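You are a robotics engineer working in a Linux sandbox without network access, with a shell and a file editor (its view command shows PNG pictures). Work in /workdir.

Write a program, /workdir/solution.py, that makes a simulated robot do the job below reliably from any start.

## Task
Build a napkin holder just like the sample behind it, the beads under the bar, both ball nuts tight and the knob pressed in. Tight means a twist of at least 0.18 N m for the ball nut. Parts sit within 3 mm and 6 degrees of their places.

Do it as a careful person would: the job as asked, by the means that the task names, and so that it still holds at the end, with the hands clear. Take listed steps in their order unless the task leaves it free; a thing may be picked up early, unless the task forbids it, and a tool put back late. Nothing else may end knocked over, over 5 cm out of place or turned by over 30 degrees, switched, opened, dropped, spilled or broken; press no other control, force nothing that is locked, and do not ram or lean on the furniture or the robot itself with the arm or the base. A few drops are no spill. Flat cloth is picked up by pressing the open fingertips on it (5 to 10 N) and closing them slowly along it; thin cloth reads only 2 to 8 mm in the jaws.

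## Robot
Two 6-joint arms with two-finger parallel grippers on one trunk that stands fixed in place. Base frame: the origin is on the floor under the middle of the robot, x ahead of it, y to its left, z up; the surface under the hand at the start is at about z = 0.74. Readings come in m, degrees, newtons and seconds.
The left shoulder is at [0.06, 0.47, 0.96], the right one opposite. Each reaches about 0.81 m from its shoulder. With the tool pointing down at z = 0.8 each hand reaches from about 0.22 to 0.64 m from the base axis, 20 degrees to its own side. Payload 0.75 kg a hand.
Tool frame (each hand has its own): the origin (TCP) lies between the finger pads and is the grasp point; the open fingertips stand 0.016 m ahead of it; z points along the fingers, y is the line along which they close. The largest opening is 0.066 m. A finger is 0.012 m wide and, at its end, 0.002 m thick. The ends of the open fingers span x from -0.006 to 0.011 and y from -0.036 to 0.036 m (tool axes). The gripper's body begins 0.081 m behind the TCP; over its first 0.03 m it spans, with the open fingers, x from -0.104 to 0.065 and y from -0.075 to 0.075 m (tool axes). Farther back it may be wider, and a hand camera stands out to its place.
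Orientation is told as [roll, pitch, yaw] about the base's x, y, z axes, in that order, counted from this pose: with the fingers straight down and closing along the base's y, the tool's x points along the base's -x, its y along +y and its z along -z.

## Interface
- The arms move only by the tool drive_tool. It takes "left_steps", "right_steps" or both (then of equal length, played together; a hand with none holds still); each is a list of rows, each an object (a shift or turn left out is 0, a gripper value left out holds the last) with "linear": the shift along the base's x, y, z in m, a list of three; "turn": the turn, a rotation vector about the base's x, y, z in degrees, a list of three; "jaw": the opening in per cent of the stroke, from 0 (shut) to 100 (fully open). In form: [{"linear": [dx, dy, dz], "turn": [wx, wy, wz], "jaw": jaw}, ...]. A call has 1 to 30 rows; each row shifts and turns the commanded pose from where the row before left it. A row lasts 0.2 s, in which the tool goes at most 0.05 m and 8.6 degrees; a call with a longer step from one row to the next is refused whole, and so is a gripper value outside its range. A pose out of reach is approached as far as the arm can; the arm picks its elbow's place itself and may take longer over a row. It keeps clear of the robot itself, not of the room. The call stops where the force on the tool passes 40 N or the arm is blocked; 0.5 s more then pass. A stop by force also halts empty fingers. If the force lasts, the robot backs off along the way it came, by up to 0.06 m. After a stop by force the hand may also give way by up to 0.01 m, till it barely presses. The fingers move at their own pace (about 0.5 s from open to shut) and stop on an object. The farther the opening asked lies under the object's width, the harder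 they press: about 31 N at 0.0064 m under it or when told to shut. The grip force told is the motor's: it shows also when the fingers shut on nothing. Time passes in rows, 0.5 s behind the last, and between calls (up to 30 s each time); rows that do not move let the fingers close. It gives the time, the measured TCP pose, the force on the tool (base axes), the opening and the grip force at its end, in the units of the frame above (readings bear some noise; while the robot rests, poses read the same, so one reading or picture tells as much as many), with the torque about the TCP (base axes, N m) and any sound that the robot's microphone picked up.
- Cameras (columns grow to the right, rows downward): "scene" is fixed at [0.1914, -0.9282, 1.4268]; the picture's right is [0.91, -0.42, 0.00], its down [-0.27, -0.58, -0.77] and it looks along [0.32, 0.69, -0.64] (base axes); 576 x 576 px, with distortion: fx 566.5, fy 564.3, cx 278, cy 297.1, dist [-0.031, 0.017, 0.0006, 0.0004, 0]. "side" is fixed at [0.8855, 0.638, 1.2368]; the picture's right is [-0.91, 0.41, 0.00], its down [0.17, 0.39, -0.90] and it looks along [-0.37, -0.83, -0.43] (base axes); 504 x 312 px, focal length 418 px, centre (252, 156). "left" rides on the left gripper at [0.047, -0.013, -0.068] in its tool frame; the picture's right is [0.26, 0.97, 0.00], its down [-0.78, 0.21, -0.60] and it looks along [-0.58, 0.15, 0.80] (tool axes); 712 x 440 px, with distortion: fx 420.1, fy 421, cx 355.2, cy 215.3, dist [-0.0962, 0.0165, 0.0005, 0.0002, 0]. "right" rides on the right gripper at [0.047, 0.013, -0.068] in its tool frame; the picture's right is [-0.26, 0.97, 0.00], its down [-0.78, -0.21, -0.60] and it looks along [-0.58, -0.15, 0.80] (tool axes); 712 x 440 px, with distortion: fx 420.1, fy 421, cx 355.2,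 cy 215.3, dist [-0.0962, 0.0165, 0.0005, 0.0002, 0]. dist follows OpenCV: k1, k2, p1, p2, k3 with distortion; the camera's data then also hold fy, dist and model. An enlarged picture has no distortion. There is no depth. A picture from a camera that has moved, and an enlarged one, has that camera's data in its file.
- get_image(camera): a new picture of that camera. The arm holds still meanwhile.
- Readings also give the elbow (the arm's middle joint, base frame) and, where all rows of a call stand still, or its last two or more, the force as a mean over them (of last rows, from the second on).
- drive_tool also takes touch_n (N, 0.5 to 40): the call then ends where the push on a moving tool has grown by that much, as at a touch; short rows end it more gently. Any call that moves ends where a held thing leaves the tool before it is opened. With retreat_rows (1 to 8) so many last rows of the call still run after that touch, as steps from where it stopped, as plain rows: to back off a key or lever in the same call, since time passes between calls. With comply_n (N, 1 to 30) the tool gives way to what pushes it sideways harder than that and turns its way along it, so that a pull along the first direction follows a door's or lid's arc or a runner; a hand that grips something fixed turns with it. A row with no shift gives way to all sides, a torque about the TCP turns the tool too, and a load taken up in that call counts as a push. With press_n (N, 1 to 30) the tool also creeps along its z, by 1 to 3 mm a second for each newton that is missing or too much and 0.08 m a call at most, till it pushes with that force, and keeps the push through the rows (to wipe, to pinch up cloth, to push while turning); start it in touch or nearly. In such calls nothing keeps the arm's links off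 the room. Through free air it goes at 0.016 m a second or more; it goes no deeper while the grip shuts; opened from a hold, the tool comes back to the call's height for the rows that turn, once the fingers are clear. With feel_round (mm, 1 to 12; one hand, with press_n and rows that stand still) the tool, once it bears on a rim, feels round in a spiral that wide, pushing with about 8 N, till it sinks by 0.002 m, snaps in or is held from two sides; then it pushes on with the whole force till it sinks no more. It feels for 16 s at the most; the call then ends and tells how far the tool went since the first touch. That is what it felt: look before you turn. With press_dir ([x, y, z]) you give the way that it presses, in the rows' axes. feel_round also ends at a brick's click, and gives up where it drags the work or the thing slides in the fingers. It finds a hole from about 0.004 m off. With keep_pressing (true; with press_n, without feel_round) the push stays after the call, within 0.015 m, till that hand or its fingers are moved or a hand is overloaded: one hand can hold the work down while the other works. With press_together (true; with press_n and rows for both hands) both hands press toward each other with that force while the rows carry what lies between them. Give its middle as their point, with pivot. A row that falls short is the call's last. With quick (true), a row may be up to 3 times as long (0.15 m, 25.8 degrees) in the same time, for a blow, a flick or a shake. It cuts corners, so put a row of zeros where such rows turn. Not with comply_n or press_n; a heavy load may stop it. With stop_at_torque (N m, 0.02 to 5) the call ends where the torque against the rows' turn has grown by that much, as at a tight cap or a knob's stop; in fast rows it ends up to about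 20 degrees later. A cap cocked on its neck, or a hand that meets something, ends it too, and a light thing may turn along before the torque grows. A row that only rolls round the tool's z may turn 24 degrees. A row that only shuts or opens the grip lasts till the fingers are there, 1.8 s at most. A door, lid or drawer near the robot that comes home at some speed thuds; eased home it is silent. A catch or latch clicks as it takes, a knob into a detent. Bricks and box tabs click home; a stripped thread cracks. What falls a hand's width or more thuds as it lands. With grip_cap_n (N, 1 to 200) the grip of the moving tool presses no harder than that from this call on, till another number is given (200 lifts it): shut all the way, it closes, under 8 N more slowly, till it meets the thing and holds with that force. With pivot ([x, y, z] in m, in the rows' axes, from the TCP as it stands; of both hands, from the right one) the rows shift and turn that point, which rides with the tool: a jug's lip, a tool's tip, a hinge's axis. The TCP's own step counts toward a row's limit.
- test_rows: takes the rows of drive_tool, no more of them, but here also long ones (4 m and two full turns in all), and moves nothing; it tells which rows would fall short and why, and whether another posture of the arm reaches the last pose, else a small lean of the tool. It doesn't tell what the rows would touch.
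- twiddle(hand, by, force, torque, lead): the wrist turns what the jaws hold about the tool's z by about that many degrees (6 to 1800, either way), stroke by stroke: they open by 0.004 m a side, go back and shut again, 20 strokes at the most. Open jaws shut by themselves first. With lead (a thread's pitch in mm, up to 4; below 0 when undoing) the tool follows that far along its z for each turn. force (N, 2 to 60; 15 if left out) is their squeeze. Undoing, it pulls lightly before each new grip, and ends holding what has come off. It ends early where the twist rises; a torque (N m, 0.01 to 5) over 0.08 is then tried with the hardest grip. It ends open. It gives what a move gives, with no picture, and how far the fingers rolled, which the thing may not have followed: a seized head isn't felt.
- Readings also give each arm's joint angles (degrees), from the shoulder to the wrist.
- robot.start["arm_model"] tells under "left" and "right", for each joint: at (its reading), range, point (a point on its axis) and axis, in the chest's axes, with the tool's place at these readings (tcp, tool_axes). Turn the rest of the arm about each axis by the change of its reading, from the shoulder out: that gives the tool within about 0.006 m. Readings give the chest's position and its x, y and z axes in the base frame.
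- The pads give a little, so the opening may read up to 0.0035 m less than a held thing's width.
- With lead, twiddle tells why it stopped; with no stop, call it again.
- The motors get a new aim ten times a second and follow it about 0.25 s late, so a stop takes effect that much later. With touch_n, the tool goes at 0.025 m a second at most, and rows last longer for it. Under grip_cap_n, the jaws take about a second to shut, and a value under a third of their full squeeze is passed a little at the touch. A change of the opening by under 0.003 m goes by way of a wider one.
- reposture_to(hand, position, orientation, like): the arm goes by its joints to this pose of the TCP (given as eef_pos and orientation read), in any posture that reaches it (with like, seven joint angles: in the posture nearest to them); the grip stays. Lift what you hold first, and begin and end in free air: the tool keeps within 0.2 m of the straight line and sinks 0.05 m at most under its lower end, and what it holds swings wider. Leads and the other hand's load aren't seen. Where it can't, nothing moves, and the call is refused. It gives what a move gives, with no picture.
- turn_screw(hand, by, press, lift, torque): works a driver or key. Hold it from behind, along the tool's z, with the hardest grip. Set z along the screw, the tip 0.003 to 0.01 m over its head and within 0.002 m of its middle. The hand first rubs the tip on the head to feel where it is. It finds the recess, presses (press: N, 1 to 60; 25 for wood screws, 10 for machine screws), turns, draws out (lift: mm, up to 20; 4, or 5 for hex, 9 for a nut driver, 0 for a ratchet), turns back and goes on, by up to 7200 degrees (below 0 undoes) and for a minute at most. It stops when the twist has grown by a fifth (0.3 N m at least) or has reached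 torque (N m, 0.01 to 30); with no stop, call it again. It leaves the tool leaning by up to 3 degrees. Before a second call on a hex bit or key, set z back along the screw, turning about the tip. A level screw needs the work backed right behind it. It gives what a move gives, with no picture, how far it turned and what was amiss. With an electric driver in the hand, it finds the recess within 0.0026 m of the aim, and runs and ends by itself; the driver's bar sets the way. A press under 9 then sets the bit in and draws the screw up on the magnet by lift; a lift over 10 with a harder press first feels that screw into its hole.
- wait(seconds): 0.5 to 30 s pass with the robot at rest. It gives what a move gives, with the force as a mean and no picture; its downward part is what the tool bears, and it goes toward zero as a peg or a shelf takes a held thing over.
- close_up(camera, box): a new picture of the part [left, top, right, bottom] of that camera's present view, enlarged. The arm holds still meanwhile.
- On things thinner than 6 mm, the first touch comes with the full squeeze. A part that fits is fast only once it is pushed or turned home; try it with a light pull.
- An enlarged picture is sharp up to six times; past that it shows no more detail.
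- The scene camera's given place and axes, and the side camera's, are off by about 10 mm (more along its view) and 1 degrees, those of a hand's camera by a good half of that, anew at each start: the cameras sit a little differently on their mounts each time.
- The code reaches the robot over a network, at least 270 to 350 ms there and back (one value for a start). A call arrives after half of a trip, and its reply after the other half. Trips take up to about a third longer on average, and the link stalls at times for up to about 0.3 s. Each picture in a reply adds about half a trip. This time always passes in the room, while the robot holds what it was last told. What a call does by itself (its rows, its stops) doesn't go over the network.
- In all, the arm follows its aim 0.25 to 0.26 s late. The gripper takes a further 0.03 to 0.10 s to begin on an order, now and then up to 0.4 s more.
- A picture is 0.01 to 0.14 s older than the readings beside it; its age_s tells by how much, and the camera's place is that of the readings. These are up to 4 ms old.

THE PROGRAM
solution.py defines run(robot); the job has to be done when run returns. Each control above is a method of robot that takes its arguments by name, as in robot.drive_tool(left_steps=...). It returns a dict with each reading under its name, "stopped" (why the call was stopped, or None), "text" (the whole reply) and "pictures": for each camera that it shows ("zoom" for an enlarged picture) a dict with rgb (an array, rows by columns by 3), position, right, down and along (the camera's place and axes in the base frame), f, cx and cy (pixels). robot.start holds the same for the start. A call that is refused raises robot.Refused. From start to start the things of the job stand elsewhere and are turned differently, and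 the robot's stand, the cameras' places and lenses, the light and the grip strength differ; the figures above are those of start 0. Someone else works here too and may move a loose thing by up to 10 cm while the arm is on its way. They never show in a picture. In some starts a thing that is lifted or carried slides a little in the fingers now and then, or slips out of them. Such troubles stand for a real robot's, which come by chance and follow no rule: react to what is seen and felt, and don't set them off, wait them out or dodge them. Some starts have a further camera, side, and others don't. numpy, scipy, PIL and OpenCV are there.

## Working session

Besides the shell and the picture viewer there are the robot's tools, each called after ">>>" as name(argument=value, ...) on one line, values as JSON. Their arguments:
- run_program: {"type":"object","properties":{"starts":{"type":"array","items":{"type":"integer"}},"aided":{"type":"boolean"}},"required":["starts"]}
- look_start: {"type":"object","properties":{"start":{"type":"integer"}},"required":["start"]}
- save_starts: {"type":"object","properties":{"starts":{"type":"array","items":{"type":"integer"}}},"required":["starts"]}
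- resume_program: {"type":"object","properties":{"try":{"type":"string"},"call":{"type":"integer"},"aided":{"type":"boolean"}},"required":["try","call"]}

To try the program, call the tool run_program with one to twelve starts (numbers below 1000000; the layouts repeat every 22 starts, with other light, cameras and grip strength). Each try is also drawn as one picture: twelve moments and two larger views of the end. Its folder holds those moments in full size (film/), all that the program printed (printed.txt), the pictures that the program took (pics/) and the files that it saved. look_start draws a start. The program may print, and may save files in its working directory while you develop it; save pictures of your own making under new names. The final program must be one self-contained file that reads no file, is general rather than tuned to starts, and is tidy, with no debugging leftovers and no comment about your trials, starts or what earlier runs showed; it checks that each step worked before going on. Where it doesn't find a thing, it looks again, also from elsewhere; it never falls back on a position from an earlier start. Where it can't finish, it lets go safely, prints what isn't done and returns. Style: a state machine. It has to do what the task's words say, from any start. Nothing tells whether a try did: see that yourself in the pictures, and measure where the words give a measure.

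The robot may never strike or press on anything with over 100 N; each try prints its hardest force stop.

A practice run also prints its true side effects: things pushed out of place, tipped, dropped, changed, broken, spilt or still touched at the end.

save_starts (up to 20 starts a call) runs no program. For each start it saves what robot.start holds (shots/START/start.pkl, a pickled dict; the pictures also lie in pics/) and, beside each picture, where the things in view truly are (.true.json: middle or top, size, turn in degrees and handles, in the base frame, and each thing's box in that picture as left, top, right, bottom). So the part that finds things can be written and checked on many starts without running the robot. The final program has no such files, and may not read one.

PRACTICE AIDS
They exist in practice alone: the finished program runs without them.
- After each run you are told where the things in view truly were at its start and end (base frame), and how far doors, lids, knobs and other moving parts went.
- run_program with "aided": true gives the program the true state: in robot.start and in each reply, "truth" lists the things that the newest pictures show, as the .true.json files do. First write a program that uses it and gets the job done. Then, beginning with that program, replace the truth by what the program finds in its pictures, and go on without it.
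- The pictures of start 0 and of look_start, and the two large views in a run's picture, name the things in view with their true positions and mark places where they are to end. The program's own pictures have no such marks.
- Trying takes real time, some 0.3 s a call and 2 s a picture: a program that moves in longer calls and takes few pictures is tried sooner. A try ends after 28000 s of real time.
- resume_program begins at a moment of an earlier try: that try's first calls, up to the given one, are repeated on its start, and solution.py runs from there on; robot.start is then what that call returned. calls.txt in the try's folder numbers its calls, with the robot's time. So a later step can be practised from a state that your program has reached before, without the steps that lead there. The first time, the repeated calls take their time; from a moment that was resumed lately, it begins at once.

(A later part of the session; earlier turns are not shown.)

```bash
cd /workdir; cat src/k_hands.py
```

```text
# ---------------------------------------------------------------- handling

ROD_GRASPS = sum((pinch(14, floor, tilt, cost=floor / 40) for floor in (28, 55, 82) for tilt in (0, 12, 24, 36, 45)), [])
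NUT_GRASPS = sum((pinch(25, 86, tilt) for tilt in (0, 12, 24, 36)), [])
PROBES = [np.zeros(3)] * 3 + [radius * MM * heading((k + radius) * 2.1) for radius in (1.1, 1.6, 2.2) for k in range(3)]
WOUND_BACK = 162 * DEG      # how far the last joint turns to each side in a stroke on a nut
NUT_DEPTH, NUT_JAW = 0.005, 0.037     # how far ahead of the tool's origin a nut is gripped, and the opening between strokes
TIGHT = 0.18                # N m


class Hands:
    """What the arms can do: get about, look, take, put down, put in, press, screw and pull."""

    def __init__(self, world, eyes, planner):
        self.world, self.eyes, self.planner, self.arms = world, eyes, planner, planner.arms

    # getting about

    def above(self, arm, T, height, step=0.025):
        """Joint angles that rise from T by up to that height, drawn toward the shoulder as far as the arm's length asks."""
        inward, path = unit((arm.shoulder - T[:3, 3]) * vec(1, 1, 0)), []
        for z in np.linspace(0, height, math.ceil(height / step) + 1)[1:]:
            tries = (arm.joints_for(shifted(T, UP * z + inward * d), 4 * DEG) for d in np.arange(0, 0.1, 0.004))
            path += list(itertools.islice((q for q in tries if q is not None), 1))
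        return path

    def headroom(self, arm, path, relief, width):
        poses = np.array([arm.tool_at(q) for q in path])
        points = list(hand_points(poses, width, 0.0))
        if arm.held:
            points.append(spread_out(poses @ arm.held.local, arm.held.kind.bulk))
        return min(relief.rooms(np.hstack(points), 19)[0].min(), clear_of_beam(poses).min() + 0.012)

    def go(self, arm, T, jaw=None, height=0.0):
        """Go to that height over a pose: up, across at the lowest level that is clear, and down."""
        end = arm.joints_for(T, 4 * DEG)
        if end is None:
            raise Trouble(f"the {arm.hand} hand cannot get there")
        relief, width = Relief(self.world.things()), max(arm.width, jaw or 0)
        rising = [arm.planned] + self.above(arm, arm.tool_at(arm.planned), 0.2)
        sinking = ([end] + self.above(arm, T, height))[-1:]
        sinking += self.above(arm, arm.tool_at(sinking[0]), 0.2)
        ways = []
        for level in np.arange(TABLE_Z, 1.15, 0.02):
            up, down = (path[:1] + [q for q in path[1:] if arm.tool_at(q)[2, 3] < level] for path in (rising, sinking))
            if not ways or (len(up), len(down)) != (len(ways[-1][1]), len(ways[-1][2])):
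                ways.append((self.headroom(arm, up[-1:] + arm.swing(up[-1], down[-1], 0.015), relief, width), up, down))
                if ways[-1][0] > 0.014:
                    break
        room, up, down = max(ways, key=lambda way: way[0])
        log("go", arm.hand, T[:3, 3], "room %.0f" % (room * 1e3), len(up), len(down))  #dbg
        if room < 0.002:
            raise Trouble(f"the {arm.hand} hand has no clear way")
        if len(up) > 1 and jaw is not None:
            arm.drive(up[1:])
            up = up[-1:]
        arm.drive(up[1:] + up[1:][-1:] + arm.swing(up[-1], down[-1], 0.032 if arm.held else 0.044) + down[::-1], jaw)

    def park(self, arm):
        side = math.copysign(1, arm.shoulder[1])
        T = pose(arm.shoulder + vec(0.2, side * 0.1, 0.09), tool_axes(side * 1.6))
        if norm((arm.T - T)[:3, 3]) > 0.03:
            self.go(arm, T)

    def travel(self, arm, T, jaw=None, height=0.0):
        for other in self.arms:
            if other is not arm:
                self.park(other)
        self.go(arm, T, jaw, height)

    def view(self, arm, target, distance=0.3, turn=0, slope=20):
        """Look at a point from that far, turned from the arm's own direction and sloping by about so many degrees."""
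        radial = math.atan2(*(target - arm.shoulder)[1::-1])
        ray = arm.mount[:3, :3] @ unit(vec(0, -0.2, 1))
        ways = np.array(list(itertools.product(range(-150, 151, 15), range(0, 51, 10), distance + vec(0, 0.04, 0.08))))
        axes = (tool_axes(radial + a * DEG, (b - 24) * DEG) for a, b, _ in ways)
        poses = np.array([pose(target - R @ (ray * way[2] + arm.mount[:3, 3]), R) for R, way in zip(axes, ways)])
        cost = arm.strain(poses) + (((ways - (turn, slope, distance)) / (40, 15, 0.04)) ** 2).sum(1)
        cost[poses[:, 2, 3] < 0.93] = np.inf
        if not np.isfinite(cost.min()):
            return None
        self.travel(arm, poses[cost.argmin()], None if arm.held else STROKE)
        return self.eyes.look(arm)

    def nearest(self, point):
        """The arm that has something in hand, or else the one nearer to the point."""
        return min(self.arms, key=lambda arm: (not arm.held, norm(point - arm.shoulder)))

    def hover(self, arm, T, target, jaw):
        """Go to a pose over T, clear of the target, from which the camera has that in view, and look."""
        poses = np.array([shifted(T, UP * up - T[:3, 2] * back + T[:3, 0] * vec(1, 1, 0) * aside)
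                          for up in (0, 0.018, 0.036, 0.06, 0.09) for back in (0, 0.02, 0.04) for aside in (0, 0.025, 0.05)])
        seen = np.array([apply(inv(P @ arm.mount), target) for P in poses])
        relief, height = Relief(self.world.things()), poses[:, 2, 3] - T[2, 3]
        low = height < max(0.034, relief.top(target, 3) + 0.012 - apply(T, TIP)[2])
        cost = (np.maximum(np.abs(np.arctan2(seen[:, 1], seen[:, 2])) / DEG - 17, 0) / 4) ** 2 + 9 * low
        cost += 15 * np.linalg.norm((poses - T)[:, :3, 3], axis=1)
        cost += arm.strain(poses) + crowding(relief, shifted(poses, -UP * 0.012), jaw, 0.0)
        self.travel(arm, poses[cost.argmin()] if np.isfinite(cost.min()) else shifted(T, UP * 0.04), jaw)
        return self.eyes.look(arm)

    def sight(self, arm, fixture, insist=True):
        """Make sure of how the held part sits and of the fixture's place, if need be from nearby where more of that shows."""
        eyes, start = self.eyes, arm.tool_at(arm.planned)
        view = eyes.look(arm)
        if arm.held:
            eyes.check_hold(view, arm)
            if arm.width < arm.held.grasp.width - 0.0036:
                raise Trouble(f"the {arm.held.kind.name} has slid in the fingers")
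        if fixture in view.marks or not insist and eyes.outline_shown(view, fixture, view.T) < 150:
            return
        relief, gaze, choices = Relief(self.world.things()), view.rays(view.centre - (0, 0.35 * view.f[1]))[0], []
        for up, share in itertools.product((0.03, 0.06, 0.1), (0, 0.25, 0.5, 0.75, 1)):
            offset = (fixture.T - view.T)[:3, 3] - UP * up
            shift = UP * up + share * (offset - gaze * offset[2] / min(gaze[2], -0.4)) * vec(1, 1, 0)
            q = arm.joints_for(shifted(start, shift))
            if q is not None and self.headroom(arm, [q], relief, arm.width) > 0.004:
                shown = eyes.outline_shown(view, fixture, shifted(view.T, shift))
                choices += [(1000 * norm(shift) - min(shown, 220), shifted(start, shift))] * (shown > 85)
        for _, T in sorted(choices, key=lambda choice: choice[0])[:6:2]:
            self.go(arm, T)
            if fixture in eyes.look(arm).marks:
                return self.go(arm, start, height=0.008)
        if choices or fixture is self.world.base:
            raise Trouble(f"the {fixture.name} is not where it was")

    def poise(self, arm, T):
        """From nearby, come over the pose and down into it, ready to go on down."""
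        q, offset = arm.joints_for(T, 6 * DEG), apply(arm.T, TIP) - apply(T, TIP)
        if q is None:
            raise Trouble(f"the {arm.hand} hand cannot get there")
        over = arm.joints_for(shifted(T, UP * offset[2]), 6 * DEG) if offset[2] > 0.012 and norm(offset[:2]) > 0.005 else None
        path = [] if over is None else arm.swing(arm.planned, over, 0.025) + [over]
        arm.drive(path + arm.swing(arm.planned if over is None else over, q, 0.025), run_up=arm.sides(q, -UP))

    def lower(self, arm, depth, pace=0.004):
        count = max(math.ceil(abs(depth) / pace), 1)
        if arm.slide([-UP * depth / count] * count, rest=1)["stopped"]:
            raise Trouble(f"the {arm.hand} hand ran into something")

    def rise(self, arm, height):
        """Go straight up by that height, however far the command had been ahead of the tool."""
        arm.planned = arm.q
        arm.drive(self.above(arm, arm.T, height, 0.006), rest=1)

    def descend(self, arm, point, level, pace=0.005):
        """Go down till the point of the tool is at the level or is held up; tells by how much it stays above."""
        spare, depth = 0.008, apply(arm.T, point)[2] - level
        for _ in range(4):
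            if depth < 0.0008 or spare < 0:
                break
            self.lower(arm, depth, pace)
            depth = apply(arm.T, point)[2] - level
            spare -= depth
        return depth

    def come_down(self, arm, T, point, within=0.0008, clear=0.0):
        """Go straight down into the pose from above it, where the tool is clear; tells by how much the tool stays short."""
        self.poise(arm, shifted(T, UP * max(clear, 0.02)))
        if clear > 0.02:
            arm.settle(shifted(T, UP * clear), point, 0.002)
            self.lower(arm, clear - 0.02, 0.007)
        arm.settle(shifted(T, UP * 0.02), point, within)
        short = self.descend(arm, point, apply(T, point)[2])
        log("down", difference(arm.T @ pose(point), T @ pose(point)) * U6, arm.force)  #dbg
        return short

    # taking and leaving

    def regard(self, view, part, reach=0.03):
        """Make sure of a loose part's place in a view."""
        if not self.eyes.refind(view, part, reach):
            if self.eyes.displays(view, part):
                self.eyes.refuted.append((part.kind, part.T[:3, 3]))
            part.lose()
            raise Trouble(f"a {part.kind.name} is not where it was")

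    def approach(self, arm, T, part, jaw):
        """Hover over T and make sure of the part's place: from there, or from farther off if too little of it shows."""
        view = self.hover(arm, T, apply(T, TIP), jaw)
        if self.eyes.displays(view, part):
            return self.regard(view, part)
        start = arm.tool_at(arm.planned)
        self.regard(self.view(arm, part.T[:3, 3], 0.22) or view, part)
        self.go(arm, start, jaw)

    def pick(self, move):
        """Take the part, or find that it lies otherwise than the move supposed."""
        arm, part, plain = move.arm, move.part, move.grasp.plain
        for _ in range(3):
            self.approach(arm, move.taking, part, plain.width + 2 * move.grasp.gap + 0.001)
            grasps = [grasp for grasp in part.kind.grasps if grasp.plain is plain]
            new = self.planner.takes(arm, part, Relief(self.world.things(part)), grasps, move.taking).get(plain)
            if not new or new.effort > move.effort + 2.5:
                return False
            change, gap = difference(new.taking, move.taking), move.grasp.gap
            move.taking, move.grasp = new.taking, new.grasp
            if norm(change[:3]) < 0.01 and norm(change[3:]) < 16 * DEG and gap == move.grasp.gap:
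                break
        part.failed.append((arm, plain))
        clear = apply(part.T, part.kind.bulk)[:, 2].max() + 0.008 - apply(move.taking, TIP)[2]
        if self.come_down(arm, move.taking, TIP, clear=clear * (clear > 0.024)) > 0.0025:
            raise Trouble(f"the fingers did not get down beside the {part.kind.name}")
        if abs(apply(inv(arm.T) @ move.taking, TIP)[1]) > 0.0016:
            arm.planned = arm.q
            arm.drive(arm.straight(arm.T, move.taking, 0.002) or [], rest=1)
            log("centred", difference(arm.T @ pose(TIP), move.taking @ pose(TIP)) * U6, "y %.1f" % (apply(inv(arm.T) @ move.taking, TIP)[1] * 1e3), arm.force)  #dbg
        gentle = part.seat is not None and move.grasp is not plain
        arm.play([], 0.0, **({"grip_cap_n": 5} if gentle else {}))
        log("grip %.1f %.1f" % (arm.width * 1e3, arm.squeeze), difference(arm.T, move.taking) * U6, arm.force)  #dbg
        if not -0.0042 < arm.width - plain.width < 0.001 + 0.004 * gentle:
            arm.play([], plain.width + 2 * move.grasp.gap, grip_cap_n=200)
            raise Trouble(f"the fingers did not close on the {part.kind.name}")
        offset = apply(inv(arm.T) @ move.taking, TIP) - TIP
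        part.move(arm.T @ pose(offset * vec(1, 0, 1)) @ inv(plain.T), arm=arm)
        part.grasp = plain
        self.rise(arm, 0.022)
        log("lift", difference(arm.T, move.taking) * U6, arm.force)  #dbg
        if gentle:
            arm.play([], 0.0, grip_cap_n=200)
        part.failed.pop()
        return True

    def letting_go(self, arm, spot, lift, seat=None):
        """The tool's pose that has the held part at the spot, in the handiest of the turns that are alike."""
        part = arm.held
        grasp, relief = Grasp(inv(part.local), part.grasp.width), Relief(self.world.things())
        for drop in DROPS[:1 if seat else None]:
            poses = shifted(spot, UP * drop) @ part.kind.alike
            found = options(arm, poses, [grasp], relief, lift, marks=marks_of(seat), tight=True)
            if found:
                return found[grasp][1]
        raise Trouble(f"the {part.kind.name} cannot be put there as it is held")

    def let_go(self, arm, T, seat=None):
        part = arm.held
        arm.relax(0.0)
        part.move(T, seat)
        arm.play([], part.grasp.width + 0.008)

    def set_down(self, arm, spot):
        part = arm.held
        self.travel(arm, self.letting_go(arm, spot, 0.022), height=0.04)
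        self.eyes.check_hold(self.eyes.look(arm), arm)
        if self.come_down(arm, self.letting_go(arm, spot, 0.022), part.local[:3, 3], 0.003) > 0.004:
            raise Trouble(f"the {part.kind.name} met something on its way down")
        self.let_go(arm, Relief(self.world.things()).lay(part.kind, part.T))
        self.rise(arm, 0.02)

    def drag(self, move):
        """Draw a part along the table under the shut fingertips, or find that it lies otherwise than the move supposed."""
        arm, part, before = move.arm, move.part, move.part.T
        self.approach(arm, move.taking, part, 0.0)
        slip, shift = (part.T - before)[:3, 3], move.shift
        if norm(slip) > 0.005 or abs(abs(part.T[2, 2]) - abs(before[2, 2])) > 0.3:
            return
        self.come_down(arm, shifted(move.taking, slip - UP * 0.0015), TIP)
        path = arm.straight(arm.T, shifted(arm.T, shift + 0.006 * unit(shift)), 0.005)
        if not path:
            raise Trouble(f"the {arm.hand} hand cannot get there")
        arm.planned, start = arm.q, arm.T
        arm.drive([arm.q] * 7 + path[:23], press_n=3, press_dir=[0, 0, -1])
        log("dragged", difference(arm.T, start) * U6, shift * 1e3, arm.force)  #dbg
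        arm.lose_aim()
        part.move(shifted(move.spot, (slip + (arm.T - start)[:3, 3] - shift) * vec(1, 1, 0)))
        self.rise(arm, 0.03)
        self.regard(self.view(arm, part.T[:3, 3], 0.22) or self.eyes.look(arm), part, 0.02 + norm(shift))

    def put_down(self, arm, spot):
        """Get rid of the held part gently: over the spot if it can be reached, else right where the hand is."""
        if spot is not None:
            with contextlib.suppress(Trouble):
                self.travel(arm, self.letting_go(arm, spot, 0.022), height=0.04)
        part = arm.held
        if part:
            points = np.vstack([apply(part.T, part.kind.bulk), hand_points(arm.T[None], arm.width, 0.0)[0][0]])
            with contextlib.suppress(Trouble):
                self.descend(arm, TIP, apply(arm.T, TIP)[2] - Relief(self.world.things()).rooms(points, 1)[0], 0.008)
            self.let_go(arm, part.T)

    # putting in

    def height(self, part, seat):
        return part.T[2, 3] - seat.T[2, 3]

    def sink(self, arm, seat, entry):
        """Let the held part gently down past a height at which it has to find its way in; tells whether it did."""
        part, borne = arm.held, 0.0
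        for _ in range(5):
            over = self.height(part, seat) - entry
            if over < -0.0035 or arm.force[2] > 6 or borne > 5:
                break
            if over > 0.001:
                self.lower(arm, over + 0.0035, 0.003)
            else:
                borne += 2.5
                arm.bear(2.5, rest=1)
            log("sink", difference(part.T, shifted(seat.T, UP * entry))[:3] * 1e3, arm.force, borne)  #dbg
        return self.height(part, seat) < entry - 0.003

    def enter(self, arm, seat, placed):
        """Bring the held part over a seat and start it in; placed is the part's pose there, in the fixture's axes.

        Where it comes to bear on the rim, it is lifted and tried again, a little to one side after another."""
        part, entry, drift = arm.held, seat.entries[0], np.zeros(3)
        span, foot = part.kind.high[0] * (part.kind.length > 0.06), -placed[2, :3] * part.kind.depth

        def tool(offset=0.0):
            return shifted(seat.fixture.T @ placed, UP * (entry + 0.006) + offset) @ inv(part.local)
        self.travel(arm, tool(), height=0.016)
        self.sight(arm, seat.fixture)
        for attempt, probe in enumerate(PROBES):
            self.poise(arm, tool(probe - drift))
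            self.sight(arm, seat.fixture, attempt % 3 == 2)
            arm.settle(tool(probe - drift), apply(part.local, foot), 0.0006, span)
            if self.sink(arm, seat, entry):
                return
            drift += 0.4 * (apply(part.T, foot) - seat.T[:3, 3] - probe) * vec(1, 1, 0)
            drift *= min(1.0, 0.001 / norm(drift))
            self.rise(arm, 0.012)
        raise Trouble(f"the {part.kind.name} does not go in")

    def thread(self, arm, seat, entry):
        """Sway the held part slowly down past a further height; where it is caught and bears hard, it is eased off first."""
        part = arm.held
        self.descend(arm, part.local[:3, 3], seat.T[2, 3] + entry + 0.003, 0.006)
        for attempt in range(20):
            log("second", (part.T - shifted(seat.T, UP * entry))[:3, 3] * 1e3, arm.force)  #dbg
            if self.height(part, seat) < entry - 0.003:
                return
            if arm.force[2] > 6.5 + 0.3 * attempt:
                self.rise(arm, 0.004)
                arm.drive(arm.straight(arm.T, shifted(arm.T, -UP * 0.0015), 0.002) or [])
                log("eased", (part.T - shifted(seat.T, UP * entry))[:3, 3] * 1e3, arm.force)  #dbg
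            arm.sway(np.r_[(2.3 + 0.1 * attempt) * MM * heading(1.2 * attempt), UP * (attempt % 2) * DEG], 0.0022)
        self.rise(arm, 0.025)
        raise Trouble(f"the {part.kind.name} does not go over the spindles")

    def insert(self, arm, seat):
        """Bring the held part down into a seat, as far as it goes by itself; tells its pose there in the fixture's axes."""
        part, arm.snapped = arm.held, False
        placed = inv(seat.fixture.T) @ self.letting_go(arm, seat.T, seat.entries[0] + 0.005, seat) @ part.local
        self.enter(arm, seat, placed)
        for entry in seat.entries[1:]:
            self.thread(arm, seat, entry)
        short = 0.002 * (seat.kind is KNOB)     # it is to snap in under the push, where that is heard
        self.descend(arm, part.local[:3, 3], seat.T[2, 3] + short, 0.007 if seat.entries[-1] > 0.02 else 0.003)
        log("in", difference(part.T, seat.fixture.T @ placed) * U6, arm.force)  #dbg
        return placed

    def push(self, arm, seat):
        """Press down on a part as hard as its seat asks, the harder the more often it has stood too high."""
        arm.bear(min(max(seat.push, 10) + 4 * seat.failures, 32) - max(arm.force[2] - 3, 0), rest=2)
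        seat.fast |= arm.snapped
        log("push", arm.T[:3, 3] * 1e3, arm.force)  #dbg

    def put_in(self, arm, seat, final):
        part = arm.held
        placed = self.insert(arm, seat)
        if final and seat.push:
            log("before", arm.T[:3, 3] * 1e3)  #dbg
            self.push(arm, seat)
        self.let_go(arm, shifted(seat.fixture.T @ placed, UP * max(self.height(part, seat), 0)), seat)

    def poke(self, seat, point):
        """Press on a point of a seated part with the shut fingertips; tells with which arm, if any can."""
        relief = Relief(self.world.things(seat.part))
        found = [(cost + grasp.cost, arm, T) for arm in self.arms
                 for grasp, (cost, T) in options(arm, pose(point) @ UPRIGHT, POKES, relief, 0.022, marks=marks_of(seat)).items()]
        if not found:
            return None
        _, arm, T = min(found, key=lambda item: item[0])
        local, arm.snapped = inv(seat.fixture.T) @ T, False
        self.travel(arm, T, 0.0, 0.035)
        self.sight(arm, seat.fixture)
        self.come_down(arm, shifted(seat.fixture.T @ local, -UP * 0.002), TIP)
        self.push(arm, seat)
        arm.relax(0.0)
        return arm

    # screwing

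    def winding(self, arm, point):
        """The upright pose over a point from which the last joint has a whole stroke before it."""
        poses = np.array([pose(point, tool_axes(a * DEG)) for a in range(0, 360, 2)])
        miss = np.abs(arm.solve(poses)[:, 5] + WOUND_BACK)
        if np.isnan(miss).all():
            raise Trouble(f"the {arm.hand} hand cannot get there")
        return poses[np.nanargmin(miss)]

    def start_nut(self, arm, seat):
        """Set the held nut on its rod and give it the first turn."""
        nut = arm.held
        R = self.winding(arm, seat.T[:3, 3] + UP * seat.entries[0])[:3, :3]
        self.enter(arm, seat, inv(seat.fixture.T) @ pose(seat.T[:3, 3], R @ nut.local[:3, :3]))
        arm.roll(WOUND_BACK - arm.q[5], 20 * DEG)
        arm.relax(0.005)
        nut.move(shifted(seat.T, UP * 0.005), seat)
        seat.snug = False
        arm.play([], NUT_JAW)

    def reach_nut(self, seat):
        """Come down with open fingers about a nut that is on its rod."""
        arm = self.nearest(seat.T[:3, 3])
        self.travel(arm, self.winding(arm, seat.part.T[:3, 3] + UP * NUT_DEPTH), NUT_JAW, 0.035)
        self.wind_back(arm, seat)
        return arm

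    def wind_back(self, arm, seat):
        """Turn the open fingers back for a new stroke, and see to it that the nut is well between them."""
        arm.roll(-WOUND_BACK - arm.q[5], 23.5 * DEG)
        for slack in (1.0, 1.0, 1.2, 1.5):
            if not self.eyes.follow_nut(arm, seat):
                seat.part.lose()
                raise Trouble("the ball nut is not on its rod")
            place = seat.part.T[:3, 3]
            if (np.abs(apply(inv(arm.T), place) - UP * NUT_DEPTH) < slack * mm(2, 3, 4.5)).all():
                return
            arm.planned = arm.q
            self.come_down(arm, self.winding(arm, place + UP * NUT_DEPTH), np.zeros(3))
            arm.relax(0.001)
        raise Trouble("the fingers do not come to stand about the ball nut")

    def grip_nut(self, arm):
        arm.play([], 0.0)
        if abs(arm.width - 0.023) > 0.003:
            arm.play([], NUT_JAW)
            raise Trouble("the fingers did not close on the ball nut")

    def stroke(self, arm, rate):
        """Grip the nut, spin it and let it go; tells whether it met resistance."""
        self.grip_nut(arm)
        stop = arm.roll(2 * WOUND_BACK, rate, stop_at_torque=0.1)["stopped"]
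        log("twist", bool(stop), "q6 %.0f" % (arm.q[5] / DEG), arm.moment, arm.force, "w %.1f" % (arm.width * 1e3))  #dbg
        snug = bool(stop) or arm.moment[2] > 0.16
        if not snug:
            arm.idling.append(arm.moment[2])
        arm.play([], NUT_JAW)
        return snug

    def wrench(self, arm, press):
        """Twist the nut on in small steps, pressing so that the base stays; tells what twist it has surely withstood.

        Readings are noisy, so the fewer of them agree on a twist, the more is taken off it."""
        self.grip_nut(arm)
        arm.bear(press)
        readings, twist = [], 0.0
        while len(readings) < 14 and twist < TIGHT + 0.02 * (len(readings) < 10):
            arm.roll(3 * DEG, 1.5 * DEG)
            readings.append(arm.moment[2] - np.mean(arm.idling))
            twist = max([twist] + [np.mean(readings[-n:]) - 0.045 / math.sqrt(n) for n in range(2, len(readings) + 1)])
        log("WRENCH", press, "%.3f idle %.3f grip %.1f" % (twist, np.mean(arm.idling), arm.squeeze), np.array(readings), arm.force)  #dbg
        arm.bear(-press)
        arm.play([], NUT_JAW)
        arm.relax(0.0)
        return twist

    # moving the base

    def pull(self, rod, poses):
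        """Draw the base along by one of its rods, so that it goes through about these poses."""
        base = self.world.base
        places = [apply(T, RODS[rod]) for T in [base.T] + poses]
        distance = self.planner.distances(np.array(places))
        arm = self.arms[distance.max(1).argmin()]
        offset = places[distance[self.arms.index(arm)].argmax()] - places[0]
        capped = any(seat.kind is NUT and seat.part and norm((seat.T[:3, 3] - places[0])[:2]) < 0.01 for seat in self.world.seats)
        grasps, thickness, jaw = (NUT_GRASPS, 0.023, NUT_JAW) if capped else (ROD_GRASPS, 0.005, 0.026)
        found = options(arm, pose(places[0]) @ UPRIGHT, grasps, Relief(self.world.things()), 0.03, tight=True)
        found = [(cost + grasp.cost + min(arm.strain(shifted(T, offset)), 9), T) for grasp, (cost, T) in found.items()]
        if not found:
            raise Trouble("the base's rod cannot be reached")
        T = min(found, key=lambda item: item[0])[1]
        self.travel(arm, T, jaw, ROD_TOP + BASE_Z + 0.025 + 0.015 * capped - apply(T, TIP)[2])
        self.sight(arm, base)
        self.come_down(arm, shifted(T, apply(base.T, RODS[rod]) - places[0]), TIP, 0.0015)
        arm.play([], 0.0)
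        if abs(arm.width - thickness) > 0.003:
            arm.play([], jaw)
            raise Trouble("the fingers did not close on the base's rod")
        start, path, goal = arm.T, [], base.T
        for a, b, after in zip(places, places[1:], poses):
            piece = arm.straight(shifted(start, a - places[0]), shifted(start, b - places[0]), 0.006)
            if piece is None:
                break
            path, goal = path + piece, after
        self.eyes.base_drawn(goal, rod)
        try:
            arm.drive(path, rest=1)
        finally:
            arm.play([], jaw)
        return arm
```

```bash
cd /workdir; cat src/j_planner.py
```

```text
# ---------------------------------------------------------------- choosing grasps and routes


def finger_points():
    """Points on the fingers, y counted from the pads: with each its side, and whether it is taken with the fingers open."""
    rows, knots = [], (-62, -34, -28, 16)
    for z in (16, 11, 4, -6, -18, -30, -45, -62):
        back, front, inner, outer = (np.interp(z, knots, values) for values in (
            (-24, -19, -17.5, -1.9), (26, 24, 17, 8.1), (5, 4.5, 4.2, 0), (36, 33, 21, 1.6)))
        rows += [(x * MM, side * y * MM, z * MM, side, opened) for x in np.linspace(back, front, 3 + (z < -10)) for side in (-1, 1)
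                 for y, opened in ((inner, 0), ((inner + outer) / 2, 0.5), (outer, 1))]
    return np.array(rows)


FINGERS = finger_points()
BODY = np.array([(x, y, z) for xs, half, z in (((-35, -17, 0, 17, 35), 75, -81), ((-104, -86, -68, -50), 38, -92),
                                               ((30, 48, 67), 38, -66), ((85,), 38, -105))
                 for x in xs for y in np.linspace(-half, half, half // 9 + 1)]) * MM
RODS = np.array([(-ROD_X, 0, 0), (ROD_X, 0, 0)])
HOLES = np.array([(x, y, 0) for x in (-ROD_X, ROD_X) for y in HOLES_Y])
BASE_AREA = np.array(list(itertools.product(np.linspace(-98, 98, 29), np.linspace(-78, 78, 23), [0]))) * MM
UPRIGHT = np.array([pose(R=R) for R in turns(15)])
POKES = sum((pinch(0, 1.5, tilt) for tilt in (-30, 0, 10, 20, 30, 40, 50)), [])
DROPS = mm(0, 3, 6)     # how far over its place a part may be let go, if the fingers stick out below it
SHOVES = 16         # how often a part is moved in the hope that it can then be taken
AWKWARD = 9.0       # a take that costs more is better avoided
DETOUR = 4.0        # what it is worth to do without setting a part down on its way


def spread_out(poses, points):
    """The points as each of a stack of poses places them."""
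    return points @ poses[:, :3, :3].transpose(0, 2, 1) + poses[:, None, :3, 3]


def marks_of(seat):
    """Points on the seat's fixture that a hand's camera had better see."""
    return apply(seat.fixture.T, BASE_AREA[::17]) if seat else None


def hand_points(poses, widths, gaps):
    sideways = FINGERS[:, 3] * (np.reshape(widths, (-1, 1)) / 2 + np.reshape(gaps, (-1, 1)) * FINGERS[:, 4])
    return spread_out(poses, FINGERS[:, :3]) + sideways[..., None] * poses[:, None, :3, 1], spread_out(poses, BODY)


def crowding(relief, poses, widths, gaps, tight=False):
    """How little room the hand has at each pose; infinite where it has none, unless it may be a tight fit."""
    fingers, body = hand_points(poses, widths, gaps)
    cost = np.zeros(len(poses))
    for room, weight in zip(relief.rooms(fingers, 0, 1, 2, 3, 7), (20, 8, 3, 1.5, 0.5)):
        cost += np.where(room < -0.0006, weight, 0)
        cost += np.where(room < (-0.0018 if tight else -0.0006), math.inf if weight == 20 else 0, 0)
    for room, weight in zip(relief.rooms(body, 6 if tight else 9, 19), (math.inf, 1)):
        cost += np.where(room < 0.003, weight, 0)
    return cost


def options(arm, poses, grasps, relief, lift, like=None, marks=None, tight=False):
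    """For each grasp that the arm can make on a part at one of these poses, and lift from there: its cost and the tool's pose.

    Poses turned like a given one are preferred, and those from which the camera sees the marks."""
    grasps = list(grasps)
    if not grasps:
        return {}
    tools = poses[None] @ np.array([grasp.T for grasp in grasps])[:, None]
    cost = np.where(tools[..., 2, 2] < -0.3, 1 + tools[..., 2, 2], np.inf)
    for height in (0, lift + 0.018):
        live = np.isfinite(cost)
        cost[live] += arm.strain(shifted(tools[live], UP * height), 4 * DEG * tight)
    if like is not None:
        cost += 3 - (tools[..., :3, :3] * like[:3, :3]).sum((-1, -2))
    live = np.isfinite(cost)
    if marks is not None:
        cost[live] += 8 * np.maximum(0.2 - arm.outlook(shifted(tools[live], UP * lift), marks), 0)
    widths, gaps = np.array([(grasp.width, grasp.gap) for grasp in grasps])[np.nonzero(live)[0]].T
    cost[live] += crowding(relief, tools[live], widths, gaps, tight)
    return {grasp: (cost[i, j], tools[i, j]) for i, (grasp, j) in enumerate(zip(grasps, cost.argmin(1))) if np.isfinite(cost[i, j])}


class Move:
    """A part to be taken with a grasp, and where it is to go: one of some poses, in a seat or free, for good or for now."""

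    def __init__(self, cost, arm, part, grasp, taking):
        self.cost, self.arm, self.part, self.grasp, self.taking = cost, arm, part, grasp, taking
        self.effort = cost
        self.spot = self.seat = self.shift = None
        self.final = False

    def to(self, cost, spot, seat=None, final=False):
        move = copy.copy(self)
        move.cost, move.spot, move.seat, move.final = self.cost + cost, spot, seat, final
        return move


def cheapest(moves):
    return min((move for move in moves if move), key=lambda move: move.cost, default=None)


class Planner:
    """Chooses which arm takes which part in which way, and where the base has to stand for that."""

    def __init__(self, world, arms):
        self.world, self.arms = world, arms

    def distances(self, points):
        return np.stack([np.linalg.norm((points - arm.shoulder)[..., :2], axis=-1) for arm in self.arms])

    def urgency(self, seat):
        """Sorts seats: filled ones first, then those far from the rack for spindles, and for the rest those hardest to reach."""
        place = seat.T[:3, 3]
        return not seat.part, -(norm(place - self.world.rack.T[:3, 3]) if seat.kind in SPINDLES else self.distances(place).min())

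    def takes(self, arm, part, relief, grasps=None, like=None):
        """The best way for the arm to get each plain grasp on the part."""
        if part.arm:
            grasp = Grasp(inv(part.local), part.grasp.width, 0.0, part.grasp.fitting)
            return {grasp: Move(0.0, arm, part, grasp, None)} if part.arm is arm else {}
        found = {}
        for grasp, (cost, T) in options(arm, part.T @ part.kind.alike, grasps or part.kind.grasps, relief, 0.022, like).items():
            plain = grasp.plain
            cost += plain.cost + grasp.cost * (grasp is not plain) + 2 * part.failed.count((arm, plain))
            found[plain] = cheapest([found.get(plain), Move(cost, arm, part, grasp, T)])
        return found

    def all_takes(self, parts):
        """For each arm, the best way to get each plain grasp on any of the parts; and the relief with them all."""
        ground = Relief(self.world.things(*parts))
        lying = [part for part in parts if not part.arm]
        found = {arm: {} for arm in self.arms}
        for part in parts:
            relief = Relief([other for other in lying if other is not part], ground)
            for arm in self.arms:
                for plain, move in self.takes(arm, part, relief).items():
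                    found[arm][plain] = cheapest([found[arm].get(plain), move])
        return found, Relief(lying, ground) if len(parts) > 1 else ground

    def releases(self, kind, spot, seat, topple):
        """The poses in which a part may be let go at a spot: as it is to lie, or aslant, so that it falls over into that."""
        if seat or not topple or kind is PLATE or kind is NUT:
            return spot @ kind.alike
        poses = [spot @ pose(R=rot(axis * angle * DEG)) for axis in np.eye(3)[:1 + kind.round] for angle in (-38, 38)]
        floor = apply(spot, kind.bulk)[:, 2].min()
        return np.vstack([shifted(T, UP * (floor - apply(T, kind.bulk)[:, 2].min())) @ kind.alike for T in poses])

    def puts(self, takes, spot, seat, relief, topple=False):
        """The best of these takes that lets the part go at the spot."""
        if not takes:
            return None
        first = next(iter(takes.values()))
        lift = seat.entries[0] + 0.005 if seat else 0.022
        for drop in DROPS[:None if first.part.arm and not seat else 1]:
            found = options(first.arm, shifted(self.releases(first.part.kind, spot, seat, topple), UP * drop), takes, relief, lift)
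            if found:
                return cheapest(takes[plain].to(cost + 2 * topple + 500 * drop, T @ inv(plain.T), seat)
                                for plain, (cost, T) in found.items())
        return None

    def spots(self, kind, arms, near, relief, allowed=None):
        """Free places within these arms' reach where a part can be left, the handiest first, as (pose, seat)."""
        world = self.world
        which = [self.arms.index(arm) for arm in arms]

        def score(points):
            distance = self.distances(points)[which]
            return (np.maximum(distance.max(0) - 0.44, 0) + np.maximum(0.36 - distance.min(0), 0)
                    + 0.1 * np.linalg.norm((points - near)[..., :2], axis=-1))
        if not kind.stands:
            sockets = [seat for seat in world.stores + world.seats if seat.kind in SPINDLES and kind in SPINDLES and not seat.part]
            return [(seat.T, seat) for seat in sorted(sockets, key=lambda seat: score(seat.T[:3, 3]))[:6]]
        points = np.array(list(itertools.product(np.arange(WORK[0][0], 0.7, 0.015), np.arange(WORK[0][1], WORK[1][1], 0.015), [0])))
        points = points[world.beyond(points) < -0.005]
        points[:, 2] = relief.top(points)
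        points = points[(points[:, 2] < BASE_Z + MM) & (relief.top(points, 19) < points[:, 2] + MM)]
        sole = np.array(list(itertools.product(*(np.linspace(a - 0.007, b + 0.007, int((b - a) / 0.009) + 3)
                                                 for a, b in zip(kind.low[:2], kind.high[:2])), [0])))
        found, chosen = [], []
        for point in points[np.argsort(score(points))[:900]]:
            if all(norm(point - other) > 0.028 for other in chosen):
                poses = np.array([pose(point, R) @ kind.rests[0] for R in turns(180 if kind.round else 20, 180)])
                soles = spread_out(poses, sole)
                free = ((np.abs(relief.top(soles, 7) - point[2]) < MM) & (np.abs(relief.top(soles) - point[2]) < MM)).all(1)
                free &= (world.beyond(soles) < 0.01).all(1) & (allowed(soles).all(1) if allowed else True)
                found += [(T, None) for T in poses[free]]
                chosen += [point] * int(free.any())
                if len(chosen) == 10 or len(found) > 40:
                    break
        return found

    def route(self, seat):
        """The next move on the best way to fill a seat: straight into it, or to a place where the part is taken anew."""
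        kind = seat.kind
        parts = [part for part in self.world.parts if part.kind is kind and not part.done and part.local is not None]
        takes, relief = self.all_takes([part for part in parts if part.arm] or
                                       [part for part in parts if norm((part.T - seat.T)[:2, 3]) < 0.012] or parts)
        lift, best, seating = seat.entries[0] + 0.005, None, {}
        fitting = [grasp for grasp in kind.grasps if grasp.fitting and grasp.plain is grasp]
        for arm in self.arms:
            held = [grasp for grasp in takes[arm] if grasp.fitting and grasp not in fitting]
            seating[arm] = options(arm, seat.T @ kind.alike, fitting + held, relief, lift, marks=marks_of(seat))
            best = cheapest([best] + [takes[arm][grasp].to(cost, seat.T, seat, True) for grasp, (cost, _) in seating[arm].items()
                                      if grasp in takes[arm]])
        for first, second in itertools.product(self.arms, repeat=2):
            onward = {grasp: cost + grasp.cost for grasp, (cost, _) in seating[second].items() if grasp in fitting}
            if not takes[first] or not onward:
                continue
            least = DETOUR + cheapest(takes[first].values()).cost + min(onward.values())
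            if best and best.cost < least + 1:
                continue
            for spot, socket in self.spots(kind, (first, second), seat.T[:3, 3], relief):
                again = options(second, spot @ kind.alike, onward, relief, 0.022) if socket is not seat else {}
                if again:
                    rest = DETOUR + min(cost + onward[grasp] for grasp, (cost, _) in again.items())
                    move = self.puts(takes[first], spot, socket, relief)
                    if not move or move.cost > cheapest(takes[first].values()).cost + 5:
                        move = cheapest([move, self.puts(takes[first], spot, socket, relief, True)])
                    best = cheapest([best, move and move.to(rest, move.spot, socket)])
        return best

    def stow(self, part, allowed=None):
        """The best move that leaves a part at a free and handy place."""
        takes, relief = self.all_takes([part])
        return cheapest(self.puts(takes[arm], spot, socket, relief, topple) for arm in self.arms if takes[arm]
                        for spot, socket in self.spots(part.kind, [arm], part.T[:3, 3], relief, allowed)[:12]
                        for topple in (False, True))

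    # bringing awkward parts within reach

    def prospect(self, kind, T, relief):
        """What it would cost to take a part that lies at T."""
        ghost = Part(kind)
        ghost.move(T)
        return min([move.cost for arm in self.arms for move in self.takes(arm, ghost, relief).values()] + [2 * AWKWARD])

    def surroundings(self, part):
        """The relief that will surround a part when its turn comes."""
        world = self.world
        turn = next(i for i, seat in enumerate(world.seats) if seat.kind is part.kind)
        earlier = [seat for seat in world.seats[:turn] if not seat.part]
        relief = Relief(world.things(part, *(other for other in world.parts if not other.done
                                             and any(other.kind is seat.kind for seat in earlier))))
        for seat in earlier:
            relief.add(seat.kind.shape, seat.T)
        return relief

    def stranded(self):
        """The loose parts that could hardly be taken when their turn comes."""
        return [part for part in self.world.things(*self.world.fixtures) if not part.seat and part.shoves < 6
                and (part.stuck or self.prospect(part.kind, part.T, self.surroundings(part)) > AWKWARD)]

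    def remoteness(self, part, relief, later):
        """Tells for a shift how far the part would then still have to be drawn, round what is in its way, to lie handy."""
        steps = np.arange(-40, 41) * 0.009
        shifts = np.stack(np.broadcast_arrays(steps[:, None], steps, 0.0), -1)
        bodies, places = apply(part.T, 0.88 * part.kind.bulk) + shifts[:, :, None], part.T[:3, 3] + shifts
        distance = self.distances(places).min(0)
        free = (relief.rooms(bodies, 0)[0] > -0.0015) & (distance < 0.74) & (self.world.beyond(places) < 0.09)
        way = np.where(free & (later.rooms(bodies, 15)[0] > -0.002), 3 * np.maximum(distance - 0.55, 0), 1.0)
        for _ in range(70):
            way = np.where(free, np.minimum(way, cv2.erode(way, cv2.getStructuringElement(cv2.MORPH_CROSS, (3, 3))) + 0.009), 1.0)
        way = cv2.erode(way, np.ones((3, 3), np.uint8))
        return lambda shift: way[tuple(np.round(shift[:2] / 0.009).astype(int) + 40)]

    def drag(self, part):
        """The best way to draw a part to where it can be taken. A ring on its edge is drawn so that it falls flat."""
        world, kind, T = self.world, part.kind, part.T
        relief, later = Relief(world.things(part)), self.surroundings(part)
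        rolls = kind.round and abs(T[2, 2]) < 0.7
        topples, body = rolls and kind.length < 0.02, apply(T, 0.88 * kind.bulk)
        top = T[:3, 3] + UP * (kind.bulk * (np.abs(T[2, :3]) > 0.5) @ T[2, :3]).max()
        touches = np.vstack([pose(top) @ UPRIGHT @ grasp.T for grasp in POKES])
        best, remoteness = None, self.remoteness(part, relief, later)
        for direction in (heading(a * DEG) for a in range(0, 360, 20)):
            if rolls and abs(direction @ T[:3, 2]) < 0.85:
                continue
            effort = 0.0
            for step in range(4 if topples else 13):
                shift = direction * 0.009 * step
                way = shifted(touches, shift)
                strain = [arm.strain(way) + arm.strain(shifted(way, UP * 0.035)) for arm in self.arms]
                effort = np.maximum(effort, strain + crowding(relief, way, 0.0, 0.0) + 1 + way[:, 2, 2])
                if (np.isinf(effort.min()) or step and relief.rooms(body + shift, 0)[0] < -0.0015
                        or world.beyond(top + shift) > max(world.beyond(top), 0) + 0.03):
                    break
                if step in ((3,) if topples else (2, 4, 6, 9, 12)):
                    end = relief.lay(kind, pose(top + shift / 2) if topples else shifted(T, shift))
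                    hemmed = sum(later.rooms(apply(end, kind.bulk), margin)[0] < -0.002 for margin in (3, 7, 15, 23))
                    which, touch = np.unravel_index(effort.argmin(), effort.shape)
                    move = Move(0.5 * effort.min(), self.arms[which], part, None, touches[touch])
                    move.shift = shift
                    rest = self.prospect(kind, end, later) + hemmed + 40 * remoteness(shift) * (not topples)
                    best = cheapest([best, move.to(rest + 15 * norm(shift), end)])
        return best

    # bringing the base within reach

    def hindrance(self, poses):
        """How much the base's rods, at each of these poses, would stand in the way of a hand that reaches out for a stuck part."""
        rods, cost = spread_out(poses, RODS)[..., :2], np.zeros(len(poses))
        for place in (part.T[:3, 3] for part in self.world.things(*self.world.fixtures) if part.stuck):
            inward = min(((arm.shoulder - place)[:2] for arm in self.arms), key=norm)
            lane = place[:2] + np.clip((rods - place[:2]) @ unit(inward), 0, 0.2)[..., None] * unit(inward)
            cost += 300 * np.maximum(0.095 - np.linalg.norm(rods - lane, axis=-1), 0).sum(1) * (norm(inward) > 0.6)
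        return cost

    def unhandiness(self, poses):
        """How badly the arms could work on the base at each of these poses."""
        world = self.world
        rods, holes = self.distances(spread_out(poses, RODS)), self.distances(spread_out(poses, HOLES))
        sockets = self.distances(np.array([seat.T[:3, 3] for seat in world.stores[:8]]))
        shared = np.minimum(holes.max(0).min(1), sockets.max(0).min())
        nut_side = self.distances(world.tray.T[:3, 3]).argmin()
        return (150 * np.maximum(rods.min(0) - 0.558, 0).sum(1) + 12 * np.maximum(rods[nut_side] - 0.558, 0).sum(1)
                + 2 * (rods.min(0) > 0.564).sum(1) + 100 * np.maximum(rods[nut_side] - 0.62, 0).sum(1)
                + 50 * np.maximum(holes.min(0) - 0.635, 0).sum(1) + 50 * np.maximum(shared - 0.635, 0))

    def shortfall(self, poses):
        """How far, with the base at each of these poses, the next seats would be from the arms that can get at their parts."""
        world, costs = self.world, []
        for seat, part in itertools.product(world.stage, world.things(*world.fixtures)):
            if part.kind is seat.kind and not part.done:
                reach = self.distances(part.T[:3, 3])
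                distance = self.distances(spread_out(poses, seat.local[None, :3, 3]))[reach < max(reach.min(), 0.64) + MM]
                costs.append(150 * np.maximum(distance.min(0)[:, 0] - 0.548, 0))
        return np.min(costs or [np.zeros(len(poses))], 0)

    def pulls(self, flaw, gain):
        """The pulls on its rods that best rid the base's place of a flaw, each as the rod's index and the base's pose after it.

        There are none unless they gain that much."""
        world = self.world
        rim = BASE_AREA[(np.abs(BASE_AREA[:, :2]) > mm(97, 77)).any(1)][::2]

        def badness(poses):
            overhang = np.maximum(world.beyond(spread_out(poses, rim)).max(1) - 0.025, 0)
            return flaw(poses) + self.hindrance(poses) + 150 * overhang
        best = badness(world.base.T[None])[0] - gain, []
        if best[0] < 0:
            return []
        fixed = Relief(world.fixtures[1:])
        loose = Relief([part for part in world.things(*world.fixtures) if not part.seat and part.T[2, 3] < TABLE_Z + 0.0215])
        steps = np.array([0.015 * heading(a * DEG) for a in range(0, 360, 20)])
        poses, spent, histories = world.base.T[None], np.zeros(1), [[]]
        for _ in range(16):
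            parent, rod, step = (index.ravel() for index in np.indices((len(poses), 2, len(steps))))
            lever_arm = np.einsum("nij,nj->ni", poses[parent, :3, :3], RODS[rod])
            grip = poses[parent, :3, 3] + lever_arm + steps[step]
            turn = np.cross(lever_arm, steps[step])[:, 2] / (0.11 ** 2 + ROD_X ** 2)
            new = poses[parent]
            new[:, :3, :3] = Rotation.from_rotvec(np.outer(turn, UP)).as_matrix() @ new[:, :3, :3]
            new[:, :3, 3] = grip - np.einsum("nij,nj->ni", new[:, :3, :3], RODS[rod])
            outline, far = spread_out(new, rim), self.distances(grip).min(0)
            cost = spent[parent] + 0.06 + 5 * np.maximum(far - 0.66, 0) + 0.15 * (loose.top(outline, 7) > TABLE_Z).any(1)
            cost += [0.5 * bool(histories[p] and histories[p][-1][0] != r) for p, r in zip(parent, rod)]
            for margin, weight in ((3, 5.0), (7, 0.5), (15, 0.1)):
                cost += weight * (fixed.top(outline, margin) > TABLE_Z).any(1)
            cost += np.where((far > 0.73) | (world.beyond(spread_out(new, RODS)).max(1) > 0.015), np.inf, 0)
            total = cost + badness(new)
            order = np.argsort(total)[:np.isfinite(total).sum()]
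            if not len(order):
                break
            cells = np.round(np.c_[new[order, :2, 3] / 0.008, np.arctan2(new[order, 1, 0], new[order, 0, 0]) / (4 * DEG)])
            order = order[np.sort(np.unique(cells, axis=0, return_index=True)[1])][:150]
            poses, spent, histories = new[order], cost[order], [histories[parent[i]] + [(rod[i], new[i])] for i in order]
            best = min(best, (total[order[0]], histories[0]), key=lambda item: item[0])
        return best[1]
```

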